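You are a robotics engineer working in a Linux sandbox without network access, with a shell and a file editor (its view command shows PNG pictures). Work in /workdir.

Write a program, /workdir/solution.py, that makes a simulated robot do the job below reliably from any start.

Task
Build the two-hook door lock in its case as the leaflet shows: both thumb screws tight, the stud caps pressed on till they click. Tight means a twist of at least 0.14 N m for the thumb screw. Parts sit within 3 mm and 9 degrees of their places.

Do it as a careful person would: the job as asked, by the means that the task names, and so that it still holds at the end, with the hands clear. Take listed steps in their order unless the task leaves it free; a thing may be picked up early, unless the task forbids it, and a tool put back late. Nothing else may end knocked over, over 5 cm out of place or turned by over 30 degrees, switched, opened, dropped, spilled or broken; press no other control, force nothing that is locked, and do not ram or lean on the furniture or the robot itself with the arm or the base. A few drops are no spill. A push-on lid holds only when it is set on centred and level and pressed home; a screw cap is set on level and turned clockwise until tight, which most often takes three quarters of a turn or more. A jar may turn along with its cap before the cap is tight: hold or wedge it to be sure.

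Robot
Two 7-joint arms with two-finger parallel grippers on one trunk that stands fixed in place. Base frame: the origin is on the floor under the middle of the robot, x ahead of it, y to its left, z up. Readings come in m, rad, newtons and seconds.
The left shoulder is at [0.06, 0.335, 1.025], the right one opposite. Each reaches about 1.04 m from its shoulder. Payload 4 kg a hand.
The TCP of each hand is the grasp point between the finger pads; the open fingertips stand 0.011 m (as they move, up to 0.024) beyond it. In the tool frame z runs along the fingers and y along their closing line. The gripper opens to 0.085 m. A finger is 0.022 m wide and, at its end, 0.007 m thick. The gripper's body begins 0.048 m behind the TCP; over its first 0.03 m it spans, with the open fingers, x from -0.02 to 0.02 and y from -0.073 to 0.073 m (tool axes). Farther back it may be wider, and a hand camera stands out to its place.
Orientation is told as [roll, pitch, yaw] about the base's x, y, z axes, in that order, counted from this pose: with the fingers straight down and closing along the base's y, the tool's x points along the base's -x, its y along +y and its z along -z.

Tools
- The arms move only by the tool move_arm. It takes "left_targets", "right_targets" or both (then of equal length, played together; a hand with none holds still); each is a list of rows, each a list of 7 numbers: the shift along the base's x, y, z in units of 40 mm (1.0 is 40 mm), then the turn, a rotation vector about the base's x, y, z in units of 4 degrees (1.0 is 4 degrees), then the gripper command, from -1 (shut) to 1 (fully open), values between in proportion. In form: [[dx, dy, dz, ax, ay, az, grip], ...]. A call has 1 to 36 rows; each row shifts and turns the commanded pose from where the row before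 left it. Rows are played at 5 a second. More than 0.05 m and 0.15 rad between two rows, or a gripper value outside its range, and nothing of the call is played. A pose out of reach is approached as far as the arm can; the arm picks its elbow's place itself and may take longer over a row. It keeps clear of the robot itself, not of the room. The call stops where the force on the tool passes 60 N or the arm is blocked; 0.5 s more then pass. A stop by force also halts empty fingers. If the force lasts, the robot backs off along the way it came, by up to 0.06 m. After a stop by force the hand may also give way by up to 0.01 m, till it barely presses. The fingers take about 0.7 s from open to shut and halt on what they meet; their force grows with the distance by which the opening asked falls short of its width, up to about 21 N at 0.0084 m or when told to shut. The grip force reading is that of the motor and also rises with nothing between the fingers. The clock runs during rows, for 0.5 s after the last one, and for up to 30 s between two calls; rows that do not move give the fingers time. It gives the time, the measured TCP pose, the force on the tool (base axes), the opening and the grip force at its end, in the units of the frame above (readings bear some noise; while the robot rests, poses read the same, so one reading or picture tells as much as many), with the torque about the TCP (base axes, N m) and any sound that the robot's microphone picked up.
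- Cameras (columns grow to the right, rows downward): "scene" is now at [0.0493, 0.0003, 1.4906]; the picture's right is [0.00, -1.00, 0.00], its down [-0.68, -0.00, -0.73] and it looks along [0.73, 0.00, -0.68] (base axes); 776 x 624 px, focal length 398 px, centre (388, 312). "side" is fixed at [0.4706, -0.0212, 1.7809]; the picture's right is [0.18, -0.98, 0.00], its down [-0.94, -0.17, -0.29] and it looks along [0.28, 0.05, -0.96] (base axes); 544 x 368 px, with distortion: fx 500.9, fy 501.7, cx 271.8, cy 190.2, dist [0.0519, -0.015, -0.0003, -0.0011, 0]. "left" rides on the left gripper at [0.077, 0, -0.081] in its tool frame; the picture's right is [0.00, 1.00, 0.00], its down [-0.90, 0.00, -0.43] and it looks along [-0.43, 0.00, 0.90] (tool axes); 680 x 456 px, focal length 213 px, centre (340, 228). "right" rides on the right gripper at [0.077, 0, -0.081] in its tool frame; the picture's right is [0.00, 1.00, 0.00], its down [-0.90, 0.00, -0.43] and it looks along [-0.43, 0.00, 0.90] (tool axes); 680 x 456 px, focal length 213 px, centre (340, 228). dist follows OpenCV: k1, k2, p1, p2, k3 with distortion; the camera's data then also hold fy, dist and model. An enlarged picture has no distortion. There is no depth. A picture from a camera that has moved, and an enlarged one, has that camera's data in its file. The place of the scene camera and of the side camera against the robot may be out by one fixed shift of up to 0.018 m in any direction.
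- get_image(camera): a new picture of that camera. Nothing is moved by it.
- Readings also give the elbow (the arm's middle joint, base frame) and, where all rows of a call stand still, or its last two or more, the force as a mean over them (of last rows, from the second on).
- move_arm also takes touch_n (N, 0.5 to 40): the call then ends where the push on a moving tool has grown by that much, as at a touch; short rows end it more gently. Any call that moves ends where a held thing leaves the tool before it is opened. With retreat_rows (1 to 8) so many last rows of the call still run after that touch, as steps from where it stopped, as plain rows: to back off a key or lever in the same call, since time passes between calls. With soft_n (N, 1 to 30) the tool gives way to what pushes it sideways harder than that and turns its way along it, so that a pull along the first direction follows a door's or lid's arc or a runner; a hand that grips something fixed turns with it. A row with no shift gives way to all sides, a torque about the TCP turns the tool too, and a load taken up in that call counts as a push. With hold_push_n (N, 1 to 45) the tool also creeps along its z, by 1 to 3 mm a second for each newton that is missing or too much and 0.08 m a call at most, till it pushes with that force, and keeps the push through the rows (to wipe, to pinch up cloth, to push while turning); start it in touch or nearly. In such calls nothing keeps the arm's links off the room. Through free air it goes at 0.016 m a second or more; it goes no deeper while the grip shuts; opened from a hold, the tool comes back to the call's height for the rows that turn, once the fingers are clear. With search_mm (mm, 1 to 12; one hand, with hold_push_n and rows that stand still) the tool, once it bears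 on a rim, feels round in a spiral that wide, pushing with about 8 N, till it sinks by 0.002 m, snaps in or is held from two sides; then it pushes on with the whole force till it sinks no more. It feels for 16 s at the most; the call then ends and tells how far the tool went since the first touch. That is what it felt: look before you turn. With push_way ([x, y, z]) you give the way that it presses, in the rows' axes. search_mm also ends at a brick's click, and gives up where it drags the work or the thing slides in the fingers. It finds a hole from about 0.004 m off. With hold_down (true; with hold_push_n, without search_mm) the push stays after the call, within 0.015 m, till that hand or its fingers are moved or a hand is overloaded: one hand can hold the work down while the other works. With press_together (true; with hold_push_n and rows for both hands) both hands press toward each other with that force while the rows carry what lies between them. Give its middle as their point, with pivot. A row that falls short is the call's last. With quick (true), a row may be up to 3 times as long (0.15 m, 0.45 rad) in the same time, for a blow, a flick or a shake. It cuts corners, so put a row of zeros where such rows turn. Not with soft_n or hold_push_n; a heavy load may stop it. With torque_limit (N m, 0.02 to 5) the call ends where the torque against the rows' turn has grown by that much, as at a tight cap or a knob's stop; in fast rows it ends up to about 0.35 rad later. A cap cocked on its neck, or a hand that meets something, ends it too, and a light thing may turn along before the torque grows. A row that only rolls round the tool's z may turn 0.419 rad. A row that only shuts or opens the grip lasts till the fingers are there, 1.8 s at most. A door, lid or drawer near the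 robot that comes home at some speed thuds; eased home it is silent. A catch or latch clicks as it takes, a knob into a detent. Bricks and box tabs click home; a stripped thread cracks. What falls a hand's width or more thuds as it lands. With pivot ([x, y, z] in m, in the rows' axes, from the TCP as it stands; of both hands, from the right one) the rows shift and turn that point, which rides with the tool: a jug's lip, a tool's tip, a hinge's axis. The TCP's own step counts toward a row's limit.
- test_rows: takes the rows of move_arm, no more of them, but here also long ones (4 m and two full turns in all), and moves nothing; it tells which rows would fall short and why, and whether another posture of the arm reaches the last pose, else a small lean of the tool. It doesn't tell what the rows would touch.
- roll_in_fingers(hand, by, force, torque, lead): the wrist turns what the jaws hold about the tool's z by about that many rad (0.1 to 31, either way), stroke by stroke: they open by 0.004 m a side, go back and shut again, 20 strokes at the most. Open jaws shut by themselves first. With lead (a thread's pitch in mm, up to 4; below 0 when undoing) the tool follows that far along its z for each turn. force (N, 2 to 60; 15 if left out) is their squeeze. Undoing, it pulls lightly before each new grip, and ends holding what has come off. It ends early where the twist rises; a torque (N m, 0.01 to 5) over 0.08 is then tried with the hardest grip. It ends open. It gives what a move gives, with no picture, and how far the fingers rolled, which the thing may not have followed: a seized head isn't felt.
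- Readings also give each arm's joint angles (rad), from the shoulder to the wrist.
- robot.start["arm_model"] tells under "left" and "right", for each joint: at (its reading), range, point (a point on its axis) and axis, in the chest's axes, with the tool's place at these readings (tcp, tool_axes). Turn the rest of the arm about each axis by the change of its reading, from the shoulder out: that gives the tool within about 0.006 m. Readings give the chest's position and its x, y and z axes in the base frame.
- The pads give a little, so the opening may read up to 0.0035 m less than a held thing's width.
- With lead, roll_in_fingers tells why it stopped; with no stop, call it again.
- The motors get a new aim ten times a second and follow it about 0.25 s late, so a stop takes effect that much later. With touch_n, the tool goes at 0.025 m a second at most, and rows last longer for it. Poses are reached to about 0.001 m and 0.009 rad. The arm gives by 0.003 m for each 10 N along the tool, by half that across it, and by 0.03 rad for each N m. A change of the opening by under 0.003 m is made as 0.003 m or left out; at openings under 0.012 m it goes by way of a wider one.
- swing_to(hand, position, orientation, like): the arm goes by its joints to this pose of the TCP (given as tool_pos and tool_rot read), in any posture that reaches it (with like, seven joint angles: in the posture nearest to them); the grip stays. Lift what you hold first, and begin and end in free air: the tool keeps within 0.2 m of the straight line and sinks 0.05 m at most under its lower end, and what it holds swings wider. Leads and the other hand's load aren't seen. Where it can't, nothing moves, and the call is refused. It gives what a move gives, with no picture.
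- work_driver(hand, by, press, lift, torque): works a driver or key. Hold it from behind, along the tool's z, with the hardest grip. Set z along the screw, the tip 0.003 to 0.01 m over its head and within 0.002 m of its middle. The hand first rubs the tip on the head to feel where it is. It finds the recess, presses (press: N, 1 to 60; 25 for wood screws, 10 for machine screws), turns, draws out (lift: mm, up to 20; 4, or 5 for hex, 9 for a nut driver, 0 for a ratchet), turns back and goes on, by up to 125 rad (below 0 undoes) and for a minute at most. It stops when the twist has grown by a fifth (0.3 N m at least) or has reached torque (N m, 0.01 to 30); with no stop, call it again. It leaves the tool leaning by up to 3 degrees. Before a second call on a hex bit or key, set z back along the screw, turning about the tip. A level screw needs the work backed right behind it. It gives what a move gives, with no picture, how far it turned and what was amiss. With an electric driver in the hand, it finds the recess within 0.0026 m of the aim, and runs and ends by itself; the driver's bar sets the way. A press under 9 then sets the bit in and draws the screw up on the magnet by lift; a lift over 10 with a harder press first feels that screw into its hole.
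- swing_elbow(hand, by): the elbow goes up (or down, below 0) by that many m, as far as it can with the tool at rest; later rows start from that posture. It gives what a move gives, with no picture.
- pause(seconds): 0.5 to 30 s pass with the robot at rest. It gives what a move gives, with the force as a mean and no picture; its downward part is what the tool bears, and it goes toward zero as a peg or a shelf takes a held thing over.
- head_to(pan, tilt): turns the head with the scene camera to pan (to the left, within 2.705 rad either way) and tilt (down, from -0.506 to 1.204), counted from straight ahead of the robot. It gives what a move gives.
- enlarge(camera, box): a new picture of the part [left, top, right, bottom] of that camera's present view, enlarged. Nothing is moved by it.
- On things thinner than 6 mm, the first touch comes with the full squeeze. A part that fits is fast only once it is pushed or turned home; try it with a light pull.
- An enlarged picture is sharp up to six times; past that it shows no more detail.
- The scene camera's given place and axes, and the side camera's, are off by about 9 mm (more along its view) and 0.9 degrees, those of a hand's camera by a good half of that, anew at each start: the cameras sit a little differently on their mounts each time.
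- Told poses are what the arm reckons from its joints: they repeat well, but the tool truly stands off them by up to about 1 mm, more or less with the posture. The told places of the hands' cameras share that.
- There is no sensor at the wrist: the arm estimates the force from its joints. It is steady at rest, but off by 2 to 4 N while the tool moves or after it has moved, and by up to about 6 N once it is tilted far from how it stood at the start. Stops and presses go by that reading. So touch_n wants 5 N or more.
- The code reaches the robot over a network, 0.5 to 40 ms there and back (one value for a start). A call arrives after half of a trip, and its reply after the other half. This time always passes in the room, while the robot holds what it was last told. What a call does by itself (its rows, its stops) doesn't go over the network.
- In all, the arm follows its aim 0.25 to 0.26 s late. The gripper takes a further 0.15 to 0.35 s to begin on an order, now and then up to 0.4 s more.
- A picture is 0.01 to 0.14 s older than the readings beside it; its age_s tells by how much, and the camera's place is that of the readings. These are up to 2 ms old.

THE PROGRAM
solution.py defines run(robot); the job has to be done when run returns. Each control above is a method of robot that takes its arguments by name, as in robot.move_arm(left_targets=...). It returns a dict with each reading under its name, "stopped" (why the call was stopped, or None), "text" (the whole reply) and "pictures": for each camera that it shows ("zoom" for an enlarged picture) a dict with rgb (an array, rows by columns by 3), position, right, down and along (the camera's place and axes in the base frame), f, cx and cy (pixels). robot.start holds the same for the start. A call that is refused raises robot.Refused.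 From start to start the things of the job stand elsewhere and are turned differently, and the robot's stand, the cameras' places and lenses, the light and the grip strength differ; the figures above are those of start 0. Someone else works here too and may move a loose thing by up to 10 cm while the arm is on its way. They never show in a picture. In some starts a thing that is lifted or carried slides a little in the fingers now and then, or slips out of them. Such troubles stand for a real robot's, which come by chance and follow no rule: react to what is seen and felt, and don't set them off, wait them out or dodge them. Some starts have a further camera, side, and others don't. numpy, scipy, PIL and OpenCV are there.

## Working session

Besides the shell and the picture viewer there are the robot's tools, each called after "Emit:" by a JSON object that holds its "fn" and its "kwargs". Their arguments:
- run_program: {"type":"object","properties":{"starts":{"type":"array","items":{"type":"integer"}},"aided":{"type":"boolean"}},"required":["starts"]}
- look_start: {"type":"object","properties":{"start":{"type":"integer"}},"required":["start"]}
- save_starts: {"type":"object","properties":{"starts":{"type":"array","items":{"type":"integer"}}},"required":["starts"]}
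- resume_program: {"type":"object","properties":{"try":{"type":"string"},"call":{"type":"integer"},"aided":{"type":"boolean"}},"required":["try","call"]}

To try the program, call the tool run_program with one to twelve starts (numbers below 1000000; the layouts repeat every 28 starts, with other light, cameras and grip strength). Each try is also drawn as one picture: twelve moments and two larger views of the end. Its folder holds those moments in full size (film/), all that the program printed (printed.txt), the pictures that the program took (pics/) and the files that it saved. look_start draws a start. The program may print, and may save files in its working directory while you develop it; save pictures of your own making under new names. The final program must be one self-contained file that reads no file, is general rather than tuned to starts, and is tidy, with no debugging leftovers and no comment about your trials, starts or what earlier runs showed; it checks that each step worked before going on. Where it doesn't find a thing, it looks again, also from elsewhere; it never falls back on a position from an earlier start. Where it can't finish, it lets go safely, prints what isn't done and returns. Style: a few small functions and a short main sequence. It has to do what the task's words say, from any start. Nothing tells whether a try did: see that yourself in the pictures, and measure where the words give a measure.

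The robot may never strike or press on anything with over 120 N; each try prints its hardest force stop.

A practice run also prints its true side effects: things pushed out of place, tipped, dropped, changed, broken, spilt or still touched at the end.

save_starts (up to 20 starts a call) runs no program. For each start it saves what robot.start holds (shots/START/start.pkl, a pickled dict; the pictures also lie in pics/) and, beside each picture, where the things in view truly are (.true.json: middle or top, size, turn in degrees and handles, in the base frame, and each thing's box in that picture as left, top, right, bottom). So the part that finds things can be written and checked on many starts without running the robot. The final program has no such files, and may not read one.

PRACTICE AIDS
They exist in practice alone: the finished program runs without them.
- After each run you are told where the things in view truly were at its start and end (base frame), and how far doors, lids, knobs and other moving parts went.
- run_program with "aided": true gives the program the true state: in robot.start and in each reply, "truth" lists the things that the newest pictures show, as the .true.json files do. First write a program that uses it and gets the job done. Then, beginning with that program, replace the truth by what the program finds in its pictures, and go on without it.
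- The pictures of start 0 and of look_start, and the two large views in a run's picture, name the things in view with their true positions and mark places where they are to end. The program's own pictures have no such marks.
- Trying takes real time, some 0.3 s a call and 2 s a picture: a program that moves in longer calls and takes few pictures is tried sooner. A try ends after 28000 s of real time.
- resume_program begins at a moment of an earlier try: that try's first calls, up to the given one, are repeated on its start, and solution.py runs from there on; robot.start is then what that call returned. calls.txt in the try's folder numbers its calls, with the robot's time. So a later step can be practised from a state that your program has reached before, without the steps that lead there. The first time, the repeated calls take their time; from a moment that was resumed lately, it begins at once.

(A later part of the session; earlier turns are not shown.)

```bash
cd /workdir && cat src/40_hand.py src/60_bench.py src/70_job.py
```

```text
# ---------------------------------------------------------------- the hands

DOWN = np.diag([-1.0, 1.0, -1.0])
STILL = np.zeros(6)
PICTURE = np.array([680, 456])
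POSTURE = [-0.35, 0.39, -0.4, 1.56, 0.16, 1.22, 0.0]
UPPER_ARM, FOREARM, WRIST, REACH = 421.0, 314.4, 309.5, 727.0
HOVER = 55.0


class Trouble(Exception):
    """A step that did not work out."""


def tool_pose(x, y, z, yaw, pitch=0.0, roll=0.0):
    """The tool at a place, tipped from straight down about its own level axes and then yawed."""
    return pose((x, y, z), rot=turn((0, 0, yaw)) @ turn((roll, pitch, 0)) @ DOWN)


def raised(T, by):
    return pose((0, 0, by)) @ T


class Hand:
    """One arm with its gripper and camera."""

    def __init__(self, robot, side, sign):
        self.robot, self.side, self.sign = robot, side, sign
        self.shoulder = 1000 * np.array(robot.start["chest position"]) + (60, 335 * sign, 0)
        self.home = tool_pose(500, 450 * sign, 1000, 180)
        self.asked, self.level, self.heard = FULLY_OPEN, 0.0, ""
        self.call("swing_to", hand=side, position=list(self.home[:3, 3] / 1000), orientation=[0, 0, sign * np.pi], like=POSTURE)

    def call(self, control, **arguments):
        reply = getattr(self.robot, control)(**arguments)
        rot = Rotation.from_euler("xyz", reply[self.side + "_tool_rot"]).as_matrix() @ DOWN
        self.tool = self.aim = raised(pose(1000 * np.array(reply[self.side + "_tool_pos"]), rot=rot), self.level)
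        self.opening, self.force = 1000 * reply[self.side + "_opening"], np.array(reply[self.side + "_force"])
        self.heard += " ".join(line for line in reply["text"].splitlines() if "sound" in line)
        return reply

    def relevel(self, by):
        """Corrects the heights that the arm tells."""
        self.level, self.tool, self.aim = self.level + by, raised(self.tool, by), raised(self.aim, by)

    def stance(self, T):
        """The arguments of tool_pose for T, with the yaw in the span that this wrist can turn through."""
        lean = unit(T[:2, 2]) * np.degrees(np.arccos(np.clip(-T[2, 2], -1, 1)))
        tipping = np.array([lean[1], -lean[0], 0])
        yaw, outward = bearing(-(turn(-tipping) @ T[:3, 0])), bearing(T[:3, 3] - self.shoulder)
        roll, pitch, _ = turn((0, 0, -yaw)) @ tipping
        return np.r_[T[:3, 3], outward + self.sign * (self.sign * (yaw - outward) % 360), pitch, roll]

    def strain(self, tools):
        """A cost for working at each of many poses, which is infinite where the arm can't."""
        place, along = tools[..., :3, 3] - self.shoulder, tools[..., :3, 2]
        wrist = place - WRIST * along
        span = np.hypot(wrist[..., 0], wrist[..., 1])
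        stretch = np.maximum(norm(wrist, axis=-1), np.hypot(span, wrist[..., 2] + HOVER))
        elbow = np.arccos(np.clip((FOREARM ** 2 + stretch ** 2 - UPPER_ARM ** 2) / (2 * FOREARM * stretch), -1, 1))
        slope = np.arctan2(wrist[..., 2] + HOVER, span) - elbow
        bend = np.cos(slope) * np.sum(wrist[..., :2] * along[..., :2], -1) / span + np.sin(slope) * along[..., 2]
        twist = np.degrees(np.arccos(np.sum(unit(place[..., :2]) * unit(tools[..., 1::-1, 1]) * (1, -1), -1).clip(-1, 1)))
        across = -self.sign * tools[..., 1, 3]
        cost = (np.maximum(stretch - 705, 0) / 12 + np.maximum(35 - twist, 0) / 8 + np.maximum(across - 100, 0) / 60)
        return np.where((stretch < REACH) & (bend > -0.36) & (twist > 20) & (across < 240), cost, np.inf)

    def within_reach(self, T):
        wrist = apply(T, (0, 0, -WRIST)) - self.shoulder
        beyond = norm(wrist[:2]) - np.sqrt((REACH + 2) ** 2 - wrist[2] ** 2)
        return pose((*(-max(beyond, 0) * unit(wrist[:2])), 0)) @ T

    def steps(self, *goals, stride=38.0):
        """Short nudges that take the tool by way of the goals."""
        steps, here, start = [], self.aim, self.stance(self.aim)
        for end in map(self.stance, goals):
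            count = int(np.ceil(max(norm((end - start)[:3]) / stride, norm((end - start)[3:]) / 7.5) - 0.01))
            for stance in np.linspace(start, end, count + 1)[1:]:
                there = self.within_reach(tool_pose(*stance))
                pieces = int(norm(offset(there, here)[:3]) / 48) + 1
                steps += [offset(there, here) / pieces] * pieces
                here, start = there, end
        return steps

    def play(self, steps, **options):
        """Plays nudges of the tool as rows, and tells whether they were stopped."""
        for first in range(0, len(steps), 36):
            aim, rows = self.aim, []
            for step in steps[first:first + 36]:
                aim = nudge(aim, step)
                rows.append([float(v) for v in (*step[:3] / 40, *step[3:] / 4, 2 * self.asked / FULLY_OPEN - 1)])
            if self.call("move_arm", **{self.side + "_targets": rows}, **options)["stopped"]:
                return True
            self.aim = aim
        return False

    def move(self, *goals, stride=38.0):
        """Goes through free air by way of the goals and comes to rest."""
        stopped = self.play(self.steps(*goals, stride=stride) + [STILL] * 2)
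        miss = offset(self.tool, self.within_reach(goals[-1]))
        if stopped or norm(miss[:3]) > 5 or norm(miss[3:]) > 3:
            self.aim = self.tool
            raise Trouble(f"the {self.side} hand did not get to where it was sent")

    def feel(self, down, force=6.0, stride=2.0):
        """Goes slowly down by up to some way, and tells whether something was touched."""
        count = int(down / stride) + 1
        return self.play([np.array([0, 0, -down / count, 0, 0, 0])] * count, touch_n=force)

    def trim(self, goal, within):
        """Settles on a goal nearby. The arm ignores very short steps, so it makes those as a step out and one back."""
        least = np.array([2, 2, 2, 1.3, 1.3, 1.3])
        for _ in range(5):
            miss = offset(goal, self.tool)
            wrong = np.abs(miss) > within
            if not wrong.any():
                return
            change = wrong * (miss - 0.4 * np.clip(miss, -0.7, 0.7))
            out = np.where(np.abs(change) < least, -np.sign(change) * least, 0)
            if self.play([out, change - out, STILL, STILL]):
                raise Trouble(f"the {self.side} hand was stopped")

    def open_to(self, opening):
        self.asked = float(np.clip(opening, 0, FULLY_OPEN))
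        self.play([STILL] * 3)

    def picture(self, box=None):
        if box is None:
            return self.robot.get_image(camera=self.side)["pictures"][self.side]
        return self.robot.enlarge(camera=self.side, box=[int(v) for v in box])["pictures"]["zoom"]

    def gauge_camera(self):
        """Finds how the camera sits on the hand from where it shows the open fingers."""
        self.move(tool_pose(650, 300 * self.sign, 920, 270 * self.sign))
        whole = self.picture()
        self.f, self.tint = whole["f"], tint_of(whole["rgb"])
        close = [self.picture(box) for box in ((140, 240, 310, 354), (370, 240, 540, 354), (255, 342, 425, 456))]
        told = pose(1000 * np.array(whole["position"]), rot=np.array([whole["right"], whole["down"], whole["along"]]).T)
        self.mount, here = inv(self.tool) @ told, np.eye(4)
        for pictures, shift in (([whole], 5.0), ([whole] + close, 1.5), (close, 1.0)):
            views = [View(p["rgb"].astype(np.float32), p["f"], (p["cx"] - 0.5, p["cy"] - 0.5), self.mount, here, KNUCKLES)
                     for p in pictures]
            found = fit(OPEN_FINGERS, here, freedom(here, [shift] * 3, [0.7] * 3), views)
            self.mount = inv(found.pose) @ self.mount
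        return found.support

    def view(self, boxes):
        """A view put together from rows of enlarged pictures."""
        pictures = [[self.picture(box) for box in row] for row in boxes]
        rgb = np.vstack([np.hstack([balanced(p["rgb"], self.tint) for p in row]) for row in pictures])
        first = pictures[0][0]
        return View(rgb, first["f"], (first["cx"] - 0.5, first["cy"] - 0.5), self.tool @ self.mount, self.tool,
                    gripper_boxes(self.opening)[:7])

    def overlook(self):
        return self.view([[(u, v, u + 255, v + 171) for u in (85, 340)] for v in (0, 171)])

    def look(self, points, margin=8.0):
        """An enlarged view of the points, with a margin round them."""
        local = apply(inv(self.tool @ self.mount), points)
        depth = np.maximum(local[:, 2:], 20)
        pixels, rim = self.f * local[:, :2] / depth + PICTURE / 2, self.f * margin / depth
        low, high = np.clip([(pixels - rim).min(0), (pixels + rim).max(0)], 0, PICTURE)
        size = PICTURE * np.clip(((high - low) / PICTURE).max(), 0.2, 1)
        corner = np.clip((low + high - size) / 2, 0, PICTURE - size)
        return self.view([[np.round(np.r_[corner, corner + size])]])
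# ---------------------------------------------------------------- looking at things and moving them

OUTLOOKS = ((660, 110, 370), (620, 40, 300), (690, 190, 440))
TURNING_LINE = 660.0


def levelled(T):
    return pose(T[:3, 3], bearing(T[:3, 0]))


class Bench:
    """The two hands, the table and what is known of the things on it."""

    def __init__(self, robot):
        self.hands = [Hand(robot, "left", 1), Hand(robot, "right", -1)]
        self.outlooks = itertools.cycle(OUTLOOKS)
        self.things, self.table, self.site = [], None, None
        for hand in self.hands:
            self.use(hand).gauge_camera()

    @property
    def lock(self):
        return [thing for thing in self.things if thing.seat is not None]

    def named(self, name):
        return [thing for thing in self.things if thing.kind.name == name]

    def obstacles(self, but=None):
        return np.concatenate([thing.skin for thing in self.things if thing is not but] + [self.table.leaflet])

    def neighbours(self, thing):
        return [other.body for other in self.things if other is not thing and
                norm(other.middle - thing.middle) < other.kind.shape.radius + thing.kind.shape.radius + 20]

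    def use(self, hand):
        """Gets the other hand out of the way."""
        for other in self.hands:
            if other is not hand and norm(offset(other.tool, other.home)[:3]) > 20:
                self.travel(other, other.home)
        return hand

    def travel(self, hand, goal, load=np.zeros((0, 3))):
        """Takes a hand, with the corners of a load in its frame, over everything to a goal, turning well off the leaflet."""
        corners = np.concatenate([load, *(list(itertools.product(*box.T)) for box in gripper_boxes(hand.opening))])
        ceiling = 12 + max([TABLE + 45] + [apply(thing.pose, thing.kind.shape.corners)[:, 2].max() for thing in self.things])
        change = hand.stance(goal) - hand.stance(hand.aim)
        if norm(change[:2]) < 8 and norm(change[3:]) < 5:
            return hand.move(raised(goal, max(0, -change[2])), goal)
        leave, arrive = (raised(T, max(0, ceiling - apply(T, corners)[:, 2].min())) for T in (hand.aim, goal))
        drawn_in = [pose((min(0, TURNING_LINE - T[0, 3]), 0, 0)) @ T for T in (leave, arrive)]
        hand.move(leave, *drawn_in, arrive, goal)

    def survey(self):
        """Looks over the whole table, from other places each time, and finds the things that are not in the lock."""
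        x, *sides = next(self.outlooks)
        scans = []
        for hand in self.hands:
            self.use(hand).asked = FULLY_OPEN
            for y in sides:
                tool = tool_pose(0, 0, 0, 180, 15)
                self.travel(hand, pose((x, y * hand.sign, TABLE + 360) - apply(tool, hand.mount[:3, 3])) @ tool)
                scans.append(Scan(hand.overlook()))
        lock = self.lock
        wanted = [kind for kind in KINDS.values() for _ in range(kind.count - sum(t.kind is kind for t in lock))]
        self.things = lock + find_things(scans, wanted, lock)
        self.table = Table(scans, self.things)

    def locate(self, hand, thing):
        """Finds a thing again from close by."""
        shape, racked = thing.kind.shape, thing.kind.name in RACKED
        view = hand.look(apply(thing.pose, shape.corners), 12)
        spread = freedom(thing.pose, (2.5, 2.5, 3 if racked else 0.3), [2 * racked] * 2 + [1.5 if shape.radius > 60 else 5],
                         pose(thing.middle))
        yaws = range(0, 180, 15) if thing.kind.name == "cylinder" else (0,)
        found = max((fit(shape, thing.pose @ pose(yaw=yaw), spread, [view], self.neighbours(thing)) for yaw in yaws),
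                    key=lambda found: found.support)
        if found.support < 0.4:
            raise Trouble(f"the {thing.kind.name} is not where it was")
        thing.pose = found.pose

    def locate_lock(self, hand, others=()):
        """Finds the case again, or its cover once that is on, and with it all that is in the lock."""
        lock = self.lock
        main = max(lock, key=lambda thing: {"cover": 2, "case": 1}.get(thing.kind.name, 0))
        view = hand.look(apply(main.pose, main.kind.shape.corners), 5)
        others = [thing.body for thing in lock if thing is not main] + list(others)
        found = fit(main.kind.shape, main.pose, freedom(main.pose, (2, 2, 1), (0.3, 0.3, 1)), [view], others)
        if found.support < 0.35:
            raise Trouble("the case is not where it was")
        sunk = main.pose[2, 3] - found.pose[2, 3]
        hand.relevel(sunk)
        moved = raised(levelled(found.pose), sunk) @ inv(levelled(main.pose))
        for thing in lock:
            thing.pose = moved @ thing.pose

    def locate_in_hand(self, hand, thing, held, width):
        """The pose of a held thing in the tool's frame."""
        if abs(hand.opening - width) > 3:
            raise Trouble(f"the {thing.kind.name} slipped out of the fingers")
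        shape, guess = thing.kind.shape, hand.tool @ held
        view, pinch = hand.look(apply(guess, shape.corners)), hand.tool @ pose((0, 0, fingertip(width) - 5))
        found = fit(shape, guess, freedom(guess, (1, 0.4, 1), (1, 2, 2), pinch), [view])
        return inv(hand.tool) @ found.pose

    def pick(self, thing, goals, extra, hands):
        """Looks at a thing from close by, grips it so that it can go to one of the goals, and lifts it."""
        name, points = thing.kind.name, self.obstacles(thing)
        for height in (45, 10):
            plan = best_plan(hands, thing.kind, thing.pose, goals, extra, points)
            if plan is None:
                raise Trouble(f"no hand can take the {name} there")
            hands = [hand := self.use(plan.hand)]
            hand.asked, grasp = min(FULLY_OPEN, plan.grip.width + APPROACH), thing.pose @ plan.tool
            self.travel(hand, raised(grasp, height))
            if height > 10:
                self.locate(hand, thing)
        hand.trim(raised(grasp, 10), (0.6, 0.6, 2, 0.6, 0.6, 0.8))
        if hand.feel(hand.tool[2, 3] - grasp[2, 3], stride=3) and hand.tool[2, 3] > grasp[2, 3] + 1.5:
            raise Trouble(f"the fingers met something over the {name}")
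        hand.open_to(0)
        if abs(hand.opening - plan.grip.width) > 2.5:
            raise Trouble(f"the fingers did not close on the {name}")
        held = pose((inv(hand.tool) @ grasp)[:3, 3] * (1, 0, 1)) @ inv(plan.tool)
        hand.move(raised(hand.tool, 36), stride=12)
        return plan, held

    def let_go(self, hand):
        hand.open_to(hand.opening + RELEASE + 0.5)
        hand.move(raised(hand.tool, 45), stride=12)

    def shift(self, thing, goals, extra):
        """Takes a thing to one of some places on the table."""
        plan, held = self.pick(thing, goals, extra, self.hands)
        hand = plan.hand
        self.travel(hand, raised(plan.goal, 45) @ inv(held), apply(held, thing.kind.shape.corners))
        held = self.locate_in_hand(hand, thing, held, plan.grip.width)
        hand.move(raised(plan.goal, 8) @ inv(held), stride=15)
        hand.feel(12)
        thing.pose = pose((*(hand.tool @ held)[:2, 3], TABLE), bearing((hand.tool @ held)[:3, 0]))
        self.let_go(hand)

    def relay(self, thing, seat):
        """Sets a thing down on a clear spot from which it can be taken to its seat."""
        others = [other.skin for other in self.things if other is not thing]
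        spots, costs = clear_spots(self.table, thing.kind, others + [apply(self.site, SITE)])
        lock = np.concatenate([other.skin for other in self.lock] + [self.table.leaflet])
        costs += onward_costs(self.hands, thing.kind, spots, self.site @ seat, lock)
        best = np.argsort(costs + np.random.default_rng(0).random(len(costs)))[:400]
        self.shift(thing, spots[best], costs[best])
# ---------------------------------------------------------------- the job

def set_up_case(bench):
    """Puts the case where both hands reach it well, after clearing that place."""
    case, = bench.named("case")
    sites, costs = site_costs(bench.hands, bench.table, case, bench.things)
    bench.site = sites[costs.argmin()]
    for thing in bench.things:
        if thing is not case and thing.kind.grips and in_the_way(thing, bench.site) < 10:
            bench.relay(thing, next(pose(seat) for name, *seat in LEAFLET if name == thing.kind.name))
    if not np.allclose(bench.site, case.pose):
        bench.shift(case, [bench.site], [0])
    case.seat = np.eye(4)


def place_of(bench, kind, seat):
    """Where a seat is now, going by the part that it mates with."""
    mate, case = bench.named(MATES.get(kind.name, "case"))[0], bench.named("case")[0]
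    place = levelled(mate.pose) @ inv(mate.seat) @ seat
    return raised(place, case.pose[2, 3] + seat[2, 3] - place[2, 3])


def insert(bench, hand, thing, seat, held, width):
    """Lowers a held part into its seat."""
    kind = thing.kind
    for attempt in range(3):
        hover = raised(place_of(bench, kind, seat), kind.entry + 25) @ inv(held)
        bench.travel(hand, hover, apply(held, kind.shape.corners))
        held = bench.locate_in_hand(hand, thing, held, width)
        bench.locate_lock(hand, [(kind.shape, hand.tool @ held)])
        goal = place_of(bench, kind, seat) @ inv(held)
        hand.move(raised(goal, kind.entry + 4), stride=12)
        hand.trim(raised(goal, kind.entry + 4), (0.3, 0.3, 2, 0.4, 0.4, 0.2 if kind.shape.radius > 60 else 0.6))
        hand.feel(kind.entry + 8)
        short = hand.tool[2, 3] - goal[2, 3]
        log("insert", kind.name, offset(hand.tool, goal), hand.force, hand.heard)
        if short < (8 if kind.name in ("screw", "cap") else 1.6):
            return
    raise Trouble(f"the {kind.name} does not go in")


def fit_part(bench, kind, seat):
    seats = [seat @ pose(yaw=yaw) for yaw in range(0, 360, kind.period)]
    bench.site = bench.named("case")[0].pose
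    goals, extra = [place_of(bench, kind, seat) for seat in seats], [0] * len(seats)
    loose = [thing for thing in bench.named(kind.name) if thing.seat is None]
    if not loose:
        raise Trouble(f"the {kind.name} was not found")
    plans = [best_plan(bench.hands, kind, thing.pose, goals, extra, bench.obstacles(thing)) for thing in loose]
    costs = [plan.cost if plan else np.inf for plan in plans]
    thing = loose[np.argmin(costs)]
    if min(costs) > 14:
        bench.relay(thing, seat)
    plan, held = bench.pick(thing, goals, extra, bench.hands)
    hand, seat = plan.hand, next(seat for seat, goal in zip(seats, goals) if goal is plan.goal)
    insert(bench, hand, thing, seat, held, plan.grip.width)
    bench.let_go(hand)
    thing.pose = place_of(bench, kind, seat)
    bench.locate_lock(hand, [thing.body])
    thing.pose = guess = place_of(bench, kind, seat)
    view = hand.look(apply(guess, kind.shape.corners))
    found = fit(kind.shape, guess, freedom(guess, (1, 1, 1), (1, 1, 2)), [view], bench.neighbours(thing))
    log("verify", kind.name, offset(inv(guess) @ found.pose, np.eye(4)), round(found.support, 2))
    found = fit(kind.shape, guess, freedom(guess, (1, 1, 0.1), (0.1, 0.1, 2)), [view], bench.neighbours(thing))
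    thing.pose, thing.seat = found.pose, seat


def run(robot):
    bench = Bench(robot)
    bench.survey()
    set_up_case(bench)
    for name, *seat in LEAFLET:
        fit_part(bench, KINDS[name], pose(seat))
    bench.use(None)
```

```bash
cd /workdir && cat src/30_vision.py src/50_plan.py dev/harness.py build.sh
```

```text
# ---------------------------------------------------------------- fitting shapes to pictures

def greenness(rgb, least=0.06, surely=0.13):
    """From 0 to 1: how much a colour is that of the table."""
    red, green, blue = np.moveaxis(rgb, -1, 0)
    return np.clip(((green - np.maximum(red, blue)) / (green + 15) - least) / (surely - least), 0, 1)


def tint_of(rgb):
    """The gains that take a camera's colour cast out of a picture with the table in it."""
    small = cv2.resize(rgb.astype(np.float32), None, fx=0.2, fy=0.2, interpolation=cv2.INTER_AREA).reshape(-1, 3)
    green = greenness(small, 0.0, 1.0)
    table = np.median(small[green >= 0.7 * np.percentile(green, 95)], 0)
    return np.float32((0.81, 1, 0.81) * table[[1, 1, 1]] / table)


def balanced(rgb, tint):
    """A picture with its cast taken out and its exposure evened out on the table's green."""
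    rgb = rgb * tint
    table = rgb[::4, ::4, 1][greenness(rgb[::4, ::4]) > 0.5]
    return rgb * np.float32(170 / np.median(table)) if len(table) > 500 else rgb


class View:
    """A picture with its camera's pose, and the boxes of the hand (in the tool's frame) that stand in it."""

    def __init__(self, rgb, f, centre, camera, tool, boxes):
        self.rgb, self.f, self.centre = rgb, f, np.array(centre, float)
        self.camera, self.eye, self.tool, self.boxes = camera, camera[:3, 3], tool, boxes
        self.size = np.array(rgb.shape[1::-1])
        self.smooth = cv2.GaussianBlur(rgb, (0, 0), 0.8)

    def project(self, points):
        local = (points - self.eye) @ self.camera[:3, :3]
        return self.f * local[..., :2] / np.maximum(local[..., 2:], 1.0) + self.centre

    def cast(self, pixels, height):
        """Where the rays through pixels meet the level plane at a height."""
        pixels = (np.asarray(pixels, float) - self.centre) / self.f
        rays = np.concatenate([pixels, np.ones_like(pixels[..., :1])], -1) @ self.camera[:3, :3].T
        return self.eye + rays * (height - self.eye[2]) / np.minimum(rays[..., 2:], -0.05)

    def pixel_slopes(self, points):
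        """How each point's pixel moves with the point: N x 2 x 3."""
        axes = self.camera[:3, :3].T
        local = (points - self.eye) @ axes.T
        return self.f / local[:, 2, None, None] * (axes[:2] - (local[:, :2] / local[:, 2:])[..., None] * axes[2])

    def scale(self, point):
        """Pixels per mm at a point."""
        return self.f / max(1.0, (point - self.eye) @ self.camera[:3, 2])

    def colours(self, pixels):
        flat = pixels.reshape(len(pixels), -1, 2).astype(np.float32)
        values = cv2.remap(self.smooth, flat, None, cv2.INTER_LINEAR, borderMode=cv2.BORDER_REPLICATE)
        return values.reshape(pixels.shape[:-1] + (3,))

    def shows(self, points, others=()):
        """Which points are in the picture and behind neither the hand nor the other (shape, pose) pairs."""
        pixels = self.project(points)
        shown = np.all((pixels > 3) & (pixels < self.size - 4), 1)
        back = inv(self.tool)
        near = apply(back, points)[:, None]
        enter, leave = box_crossing(self.boxes[:, 0], self.boxes[:, 1], near, unit(apply(back, self.eye) - near))
        shown &= ~np.any(leave > enter, 1)
        for shape, T in others:
            back = inv(T)
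            shown[shown] = ~shape.hides(apply(back, points[shown]), apply(back, self.eye))
        return shown

    def silhouette(self, shape, T, margin=0, zoom=1.0):
        """The shape's mask in a window round it, and that window's top left pixel."""
        pixels = zoom * self.project(apply(T, shape.corners))
        corner = np.floor(pixels.min(0)).astype(int) - margin
        mask = np.zeros(np.minimum(np.ceil(pixels.max(0)).astype(int) + margin + 1 - corner, 3000)[::-1], np.uint8)
        for solid in shape.solids:
            if not solid.hole:
                solid.draw(mask, lambda points: zoom * self.project(apply(T, points)) - corner)
        return mask, corner


@dataclass
class Contour:
    """Points on the edges of a body that a view shows, their outward normals there, and which lie on its outline."""
    view: View
    points: np.ndarray
    normals: np.ndarray
    outline: np.ndarray

    @property
    def weights(self):
        return np.where(self.outline, 1.0, 0.5)

    def pose_slopes(self, T):
        """How far each point moves along its normal, in pixels, with a nudge of T."""
        slopes = np.einsum("ni,nij->nj", self.normals, self.view.pixel_slopes(self.points))
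        return np.c_[slopes, np.radians(np.cross(self.points - T[:3, 3], slopes))]

    def edges(self, reach):
        """The picture's edges along each normal: their offsets in pixels, and strengths from 0 to 1."""
        along = np.arange(-reach - 4, reach + 5)
        across = self.normals[:, None, ::-1] * (1, -1) * np.array([-1.5, 0, 1.5])[:, None]
        line = self.view.project(self.points)[:, None] + along[:, None] * self.normals[:, None]
        profile = self.view.colours(line[:, :, None] + across[:, None]).mean(2)
        slope = norm(profile[:, 4:-2] - profile[:, 2:-4], axis=2) / 2
        left, mid, right = slope[:, :-2], slope[:, 1:-1], slope[:, 2:]
        peak = (mid > left) & (mid >= right)
        where = along[4:-4] + peak * (left - right) / np.minimum(2 * (left - 2 * mid + right), -1e-6)
        strength = peak * mid ** 2 / (mid ** 2 + 4.0 ** 2) * (mid / (ndimage.maximum_filter1d(mid, 7, axis=1) + 1e-6)) ** 2
        green = greenness(profile)
        before, after = green[:, 1:-7], green[:, 7:-1]
        return where, strength * np.where(self.outline[:, None], 1 - 0.7 * before, 1 - 0.7 * np.minimum(before, after))


def contour(shape, T, view, others=(), spacing=3.0, most=400):
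    """What a view shows of a shape's outline and sharp edges."""
    start, end, one, other = shape.edges.transpose(1, 0, 2)
    sight = apply(inv(T), view.eye) - start
    facing = (np.sum(one * sight, 1) > 0).astype(int) + (np.sum(other * sight, 1) > 0)
    seen = np.flatnonzero((facing == 1) | (facing == 2) & shape.sharp)
    a, b = apply(T, start[seen]), apply(T, end[seen])
    run = view.project(b) - view.project(a)
    length = np.minimum(norm(run, axis=1), 3000) / facing[seen] + 1e-9
    ends = np.cumsum(length)
    marks = np.arange(0, ends[-1], max(spacing, ends[-1] / (3 * most)))
    k = np.searchsorted(ends, marks)
    points = b[k] - ((ends[k] - marks) / length[k])[:, None] * (b - a)[k]
    keep = np.flatnonzero(view.shows(points, [(shape, T)] + list(others)))
    keep = keep[np.linspace(0, len(keep) - 1, min(most, len(keep))).astype(int)]
    points, k = points[keep], k[keep]
    normals = unit(run[k])[:, ::-1] * (1, -1)
    outward = np.einsum("nij,nj->ni", view.pixel_slopes(points), (one + other)[seen[k]] @ T[:3, :3].T)
    normals *= np.where(np.sum(normals * outward, 1) < 0, -1, 1)[:, None]
    return Contour(view, points, normals, facing[seen[k]] == 1)


@dataclass
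class Fit:
    """A pose, and the share of the shape's edges that the pictures bear out there."""
    pose: np.ndarray
    support: float


DRAWS = np.random.default_rng(0).normal(size=(2500, 6)) * np.linspace(0, 1.6, 2500)[:, None] ** 0.5


def best_draw(contours, T, spread, z, extent):
    """Of many poses within an extent of z, the one whose edges meet most of the pictures', and how closely they lie."""
    draws, score, gaps = extent * DRAWS, 0, []
    for c in contours:
        moves = c.pose_slopes(T) @ spread @ draws.T
        reach = int(np.clip(np.percentile(np.abs(moves[:, -200:]), 98), 4, 90))
        gaps.append(max(1.0, reach / 12))
        strength = c.edges(reach)[1]
        bell = -(np.arange(-round(2 * gaps[-1]), round(2 * gaps[-1]) + 1) / gaps[-1]) ** 2 / 6
        ridge = np.pad(ndimage.grey_dilation(strength, structure=bell[None]).clip(0), ((0, 0), (1, 1)))
        cells = np.clip(np.round(moves).astype(int) + reach + 1, 0, 2 * reach + 2)
        score = score + c.weights @ np.take_along_axis(ridge, cells, 1)
    score = score / sum(c.weights.sum() for c in contours) - 0.004 * np.sum((z + draws) ** 2, 1)
    return z + draws[np.argmax(score)], max(gaps)


def pulled(contours, T, spread, z, blur):
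    """One least-squares step of z towards the edges within about blur pixels, and the share of edges so found."""
    A, b, found = np.eye(6), -z, 0
    for c in contours:
        where, strength = c.edges(int(3 * blur) + 1)
        near = strength * np.exp(-where ** 2 / (2 * blur ** 2))
        total = near.sum(1)
        slopes = c.pose_slopes(T) @ spread
        weighted = slopes.T * c.weights * total / (total + 0.15) / (3 * blur) ** 2
        A, b = A + weighted @ slopes, b + weighted @ (np.sum(near * where, 1) / (total + 1e-9))
        found += c.weights @ near.max(1)
    return z + np.linalg.solve(A, b), found / sum(c.weights.sum() for c in contours)


def fit(shape, guess, spread, views, others=()):
    """The pose, some likely nudges (the columns of spread) from the guess, that lays a shape on the views' edges."""
    z, support, blur = np.zeros(6), 0.0, 1.0
    finest = max(1.0, 0.15 * views[0].scale(apply(guess, shape.middle)))
    for extent in (1.0, 0.35, 0, 0, 0, 0, 0):
        T = nudge(guess, spread @ z)
        contours = [c for c in (contour(shape, T, view, others) for view in views) if len(c.points) > 11]
        if not contours:
            return Fit(guess, 0.0)
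        if extent:
            z, blur = best_draw(contours, T, spread, z, extent)
            blur *= 2
        else:
            z, support = pulled(contours, T, spread, z, max(blur, finest))
            blur *= 0.6
    return Fit(nudge(guess, spread @ z), support)
# ---------------------------------------------------------------- choosing a hand, a grip and a way

TILTS = (0, 10, -10, 20, -20, 30, -30, 40, -40, 50, -50)
APPROACH, RELEASE = 7.0, 4.0


@dataclass
class Hold:
    """A way to grip a part: the tool's pose in the part's frame with the fingers as deep as they need go."""
    grip: Grip
    tool: np.ndarray
    patch: np.ndarray
    cost: float

    def backed(self, by):
        return self.tool @ pose((0, 0, -by))

    def looseness(self, back):
        """A cost for how little of the pads, and how far from the grip's middle, bears on the part."""
        x, _, z = apply(inv(self.backed(back)), self.patch).T
        bite = np.minimum(PAD_WIDTH / 2 - np.abs(x), fingertip(self.grip.width) - z)
        if bite.max() < 1.7:
            return np.inf
        return 10 / min(bite.max(), 7) + norm(self.patch[bite > 0, :2].mean(0) - self.grip.centre) / 6


def overreach(tool, boxes, points, margin):
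    """How far the tool must back off along its axis for its boxes, widened by a margin, to be clear of the points."""
    x, y, z = apply(inv(tool), points).T
    near = (np.abs(x) < 110) & (np.abs(y) < 80) & (z < 30)
    x, y, z = x[near], np.abs(y[near]), z[near]
    inside = [z[(x > low[0] - margin) & (x < high[0] + margin) & (y > low[1] - margin) & (y < high[1] + margin)] - high[2]
              for low, high in boxes if high[1] > 0]
    return -np.concatenate(inside + [[99.0]]).min()


def clearance(hold, T, points, spare, margin):
    """How far a hold on a part at T must back off to be clear of the table and the points."""
    tool, boxes = T @ hold.tool, gripper_boxes(hold.grip.width, hold.grip.width + spare)
    if tool[2, 2] > -0.45:
        return np.inf
    lowest = np.where(tool[2, :3] > 0, boxes[:, 0], boxes[:, 1]) @ tool[2, :3] + tool[2, 3]
    sunk = (TABLE + np.where(np.arange(len(boxes)) < 6, 0, 6) - lowest).max() / -tool[2, 2]
    return max(sunk, overreach(tool, boxes, points, margin)) + min(1.0, 0.1 * np.ptp(hold.grip.heights))


@cache
def holds_of(kind):
    holds = []
    for grip in kind.grips:
        bearings = range(0, 360, ROUND) if grip.across is None else (grip.across, grip.across + 180)
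        (u0, u1), (z0, z1) = grip.span, grip.heights
        for across, shift, tilt in itertools.product(bearings, grip.shifts, TILTS):
            frame = pose((*grip.centre, 0), across - 90)
            patch = apply(frame, [(u, 0, z) for u in np.arange(u0, u1 + 0.1) for z in np.arange(z0, z1 + 0.1, 0.5)])
            pinch = tool_pose(shift, 0, (z0 + min(z1, z0 + 14)) / 2, 0, tilt)
            tool = frame @ pinch @ pose((0, 0, 8 - fingertip(grip.width)))
            hold = Hold(grip, tool, patch, grip.cost + abs(tilt) / 10 + (tilt / 30) ** 2 + abs(shift) / 30)
            own = overreach(tool, gripper_boxes(grip.width + 1.5, grip.width + APPROACH), kind.shape.skin, 0)
            hold.tool = hold.backed(max(0, own + 1))
            holds.append(hold)
    return holds


@dataclass
class Plan:
    """A hand, its tool's pose in the part's frame, the width it grips, and where the part is to go."""
    hand: Hand
    tool: np.ndarray
    grip: Grip
    goal: np.ndarray
    cost: float


def around(points, T, radius=230):
    return points[norm(points[:, :2] - T[:2, 3], axis=1) < radius]


def best_plan(hands, kind, start, goals, extra, points):
    """The cheapest way to take a part from start to one of the goals, each with an extra cost, or None."""
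    holds = holds_of(kind)
    tools = np.array([hold.tool for hold in holds])
    bounds = np.array([hand.strain(start @ tools) + hand.strain(np.array(goals)[:, None] @ tools) for hand in hands])
    bounds += np.array([hold.cost for hold in holds]) + np.array(extra)[:, None]
    near_start, near_goal = around(points, start), cache(lambda g: around(points, goals[g]))
    at_start = cache(lambda h: clearance(holds[h], start, near_start, APPROACH, 1.5))
    at_goal = cache(lambda g, h: clearance(holds[h], goals[g], near_goal(g), RELEASE, 0.8))
    start_cost = cache(lambda h: holds[h].looseness(max(0, min(at_start(h), 99))))
    best = None
    for k, g, h in zip(*np.unravel_index(np.argsort(bounds, None)[:6000], bounds.shape)):
        limit = best.cost if best else np.inf
        if not bounds[k, g, h] + 1.4 < limit:
            break
        if bounds[k, g, h] + start_cost(h) < limit:
            back = max(0, min(max(at_start(h), at_goal(g, h)), 99))
            cost = bounds[k, g, h] + holds[h].looseness(back)
            if cost < limit:
                best = Plan(hands[k], holds[h].backed(back), holds[h].grip, goals[g], cost)
    return best


def onward_costs(hands, kind, spots, goal, points):
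    """What it would cost to take a part from each of many clear spots to its goal."""
    holds, near = holds_of(kind), around(points, goal)
    costs = np.full(len(spots), np.inf)
    for hold in holds:
        back = max(0, min(max(clearance(hold, goal, near, RELEASE, 0.8), clearance(hold, spots[0], near[:0], APPROACH, 0)), 99))
        cost, tool = hold.cost + hold.looseness(back), hold.backed(back)
        if cost < np.inf:
            for hand in hands:
                costs = np.minimum(costs, cost + hand.strain(goal @ tool) + hand.strain(spots @ tool))
    return costs


def clear_spots(table, kind, clouds):
    """Places on the table where a part may be set down among the clouds of points, and a cost for each."""
    spots = np.array([pose((x, y, TABLE), yaw) for yaw in range(0, 360, 30)
                      for x in range(510, 790, 20) for y in range(-440, 441, 20)])
    sample = kind.shape.skin[::len(kind.shape.skin) // 150 + 1]
    room = table.room(clouds, sample @ spots[:, :3, :3].transpose(0, 2, 1) + spots[:, None, :3, 3]).min(1)
    return spots[room > 14], np.maximum(40 - room[room > 14], 0) / 5


SITE = np.array([(x, y, 0) for x in np.linspace(-126, 126, 43) for y in np.linspace(-32, 36, 12)] +
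                [(x, y, 0) for x in np.linspace(-66, 80, 25) for y in np.linspace(-53, -32, 5)])


def in_the_way(thing, site):
    """How far a thing is from where the lock will take up room with the case at a site."""
    return cdist(thing.skin[::len(thing.skin) // 60 + 1, :2], apply(site, SITE)[:, :2]).min()


def site_costs(hands, table, case, things):
    """Sites for the case, its present one first, with a cost for the reach and the clearing that each would take."""
    sites = np.array([case.pose] + [pose((x, y, TABLE), side * 90 + yaw) for side in BOTH for yaw in range(-30, 31, 10)
                                    for x in range(550, 720, 10) for y in range(-150, 151, 10)])
    points = SITE @ sites[:, :3, :3].transpose(0, 2, 1) + sites[:, None, :3, 3]
    room = table.room([thing.skin for thing in things if not thing.kind.grips], points).min(1)
    sites, points, room = (values[room > 8] for values in (sites, points, room))
    costs = np.maximum(25 - room, 0) / 6 + np.array([5.0 * (not np.allclose(site, case.pose)) for site in sites])
    for thing in things:
        if thing.kind.grips and thing is not case:
            gap = Table.CELL * ndimage.distance_transform_edt(~table.covered([thing.skin]))[table.cells(points)].min(1)
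            costs += np.where(gap < 12, 20 if thing.kind.name == "screw" else 12, np.maximum(35 - gap, 0) / 8)
    for name, *seat in LEAFLET:
        seats = sites[:, :3, :3] @ seat + sites[:, :3, 3]
        spans = np.array([norm(seats[:, :2] - hand.shoulder[:2], axis=1) for hand in hands])
        costs += np.maximum(spans.min(0) - 690, 0) / (1 if name == "screw" else 6)
        for thing in (thing for thing in things if thing.kind.name == name):
            far = [max(norm(thing.middle[:2] - hand.shoulder[:2]) - 710, 0) / 25 for hand in hands]
            direct = (np.maximum(spans - 680, 0) / 10 + np.array(far)[:, None]).min(0)
            costs += np.minimum(direct, min(far) + 8) / thing.kind.count
    return sites, costs
import pickle as _pk, json as _js, glob as _gl, os as _os, time as _tm
np.set_printoptions(suppress=True,linewidth=200,precision=2)
_N=[0]
NAMES={'lock case':'case','lock hook':'hook','guide block':'guide','drive hub':'hub','strike plunger':'plunger','detent block':'detent','drive bar':'bar','faceplate':'faceplate','lock cover':'cover','square spindle':'spindle','backplate':'backplate','key cylinder':'cylinder','thumb lever':'lever','pull handle':'handle','thumb screw':'screw','stud cap':'cap'}
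def start_no(): return int(_os.getcwd().split('start')[-1].split('_')[0])
def truth_pose(t):
    k=NAMES[t['name']]; return k,pose(np.array(t['centre'])*1e3,t['yaw'])@pose(-SHAPES[k].middle)
def truth0():
    out={}
    for f in _gl.glob(f'/workdir/shots/{start_no()%28}/pics/*.true.json'):
        for t in _js.load(open(f))['things']:
            if t['name'] in NAMES: out[tuple(t['centre'])]=truth_pose(t)
    return list(out.values())
def overlay(v,items,tag,others=()):
    im=v.rgb[:,:,::-1].clip(0,255).astype(np.uint8).copy()
    for shape,T in items:
        c=contour(shape,T,v,others,spacing=5,most=900)
        for u,o in zip(v.project(c.points),c.outline): cv2.circle(im,tuple(np.round(u*16).astype(int)),12,(255,0,255) if o else (255,200,0),-1,cv2.LINE_AA,4)
    cv2.putText(im,tag,(4,16),0,.55,(0,0,255),2); _N[0]+=1; cv2.imwrite(f'o{_N[0]:03d}.jpg',im)
def sp(T): return f"{T[:3,3].round(1)} {turn_vector(T).round(1)}"
_LOG=open('log.txt','w'); _T=[0]; _CALLS=[0]
def log(*a): print(f'{_T[0]:.0f}s c{_CALLS[0]} o{_N[0]}',*a,file=_LOG,flush=True)
_call=Hand.call
def _call2(self,control,**a):
    r=_call(self,control,**a); _T[0]=r['time_s']; _CALLS[0]+=1; self.q=np.array(r[self.side+'_joint angles'])
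    if r['stopped'] and 'touch_n' not in a: log('STOPPED',control,r['stopped'])
    extra=[l for l in r['text'].splitlines() if not l.startswith(('left_','right_','time_s','chest','head'))]
    if extra: log('  text:',' | '.join(extra)[:300])
    return r
Hand.call=_call2
_pic=Hand.picture
def _pic2(self,box=None):
    _CALLS[0]+=1; return _pic(self,box)
Hand.picture=_pic2
_fit=fit; _FITS=[]
def fit(shape,guess,spread,views,others=()):
    f=_fit(shape,guess,spread,views,others); who=sys._getframe(1).f_code.co_name
    if views[0].size[0]==680 and shape is not OPEN_FINGERS:
        name=[k for k,s in SHAPES.items() if s is shape][0]
        if name!='cylinder' or who!='<genexpr>' or f.support>.6:
            overlay(views[0],[(shape,f.pose)],f'{_N[0]+1} {who} {name} {f.support:.2f}',others)
            v=views[0]; _pk.dump(dict(name=name,who=who,guess=guess,spread=spread,found=f.pose,rgb=cv2.imencode('.jpg',(v.rgb*.7).clip(0,255).astype(np.uint8),[1,97])[1],f=v.f,centre=v.centre,camera=v.camera,tool=v.tool,boxes=v.boxes,others=[([k for k,s in SHAPES.items() if s is o][0],T) for o,T in others]),open(f'f{_N[0]:03d}.pkl','wb'))
            log('   fit',who,name,f'{f.support:.2f}',offset(f.pose,guess).round(1))
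    return f
_pick=Bench.pick
def _pick2(self,thing,goals,extra,hands):
    log('PICK',thing.kind.name,sp(thing.pose)); plan,held=_pick(self,thing,goals,extra,hands); h=plan.hand
    log('  picked',h.side,plan.grip.width,f'open {h.opening:.1f} cost {plan.cost:.1f} stance',h.stance(h.tool).round(),'q',h.q,'goal',sp(plan.goal)); return plan,held
Bench.pick=_pick2
import sys,traceback
_run=run
def run(robot):
    t=_tm.time()
    try: _run(robot)
    except Exception: log(traceback.format_exc()); print('EXC',traceback.format_exc()[-300:])
    log('END real',round(_tm.time()-t),'cpu',round(_tm.process_time()))
#!/bin/sh
# build.sh [extra dev files...] : joins src/*.py (and any dev additions) into solution.py
cd /workdir && python - "$@" <<'PY'
import glob,sys
open('solution.py','w').write('\n\n'.join(open(f).read().strip('\n')+'\n' for f in sorted(glob.glob('src/*.py'))+sys.argv[1:]))
PY
python -m py_compile solution.py
```

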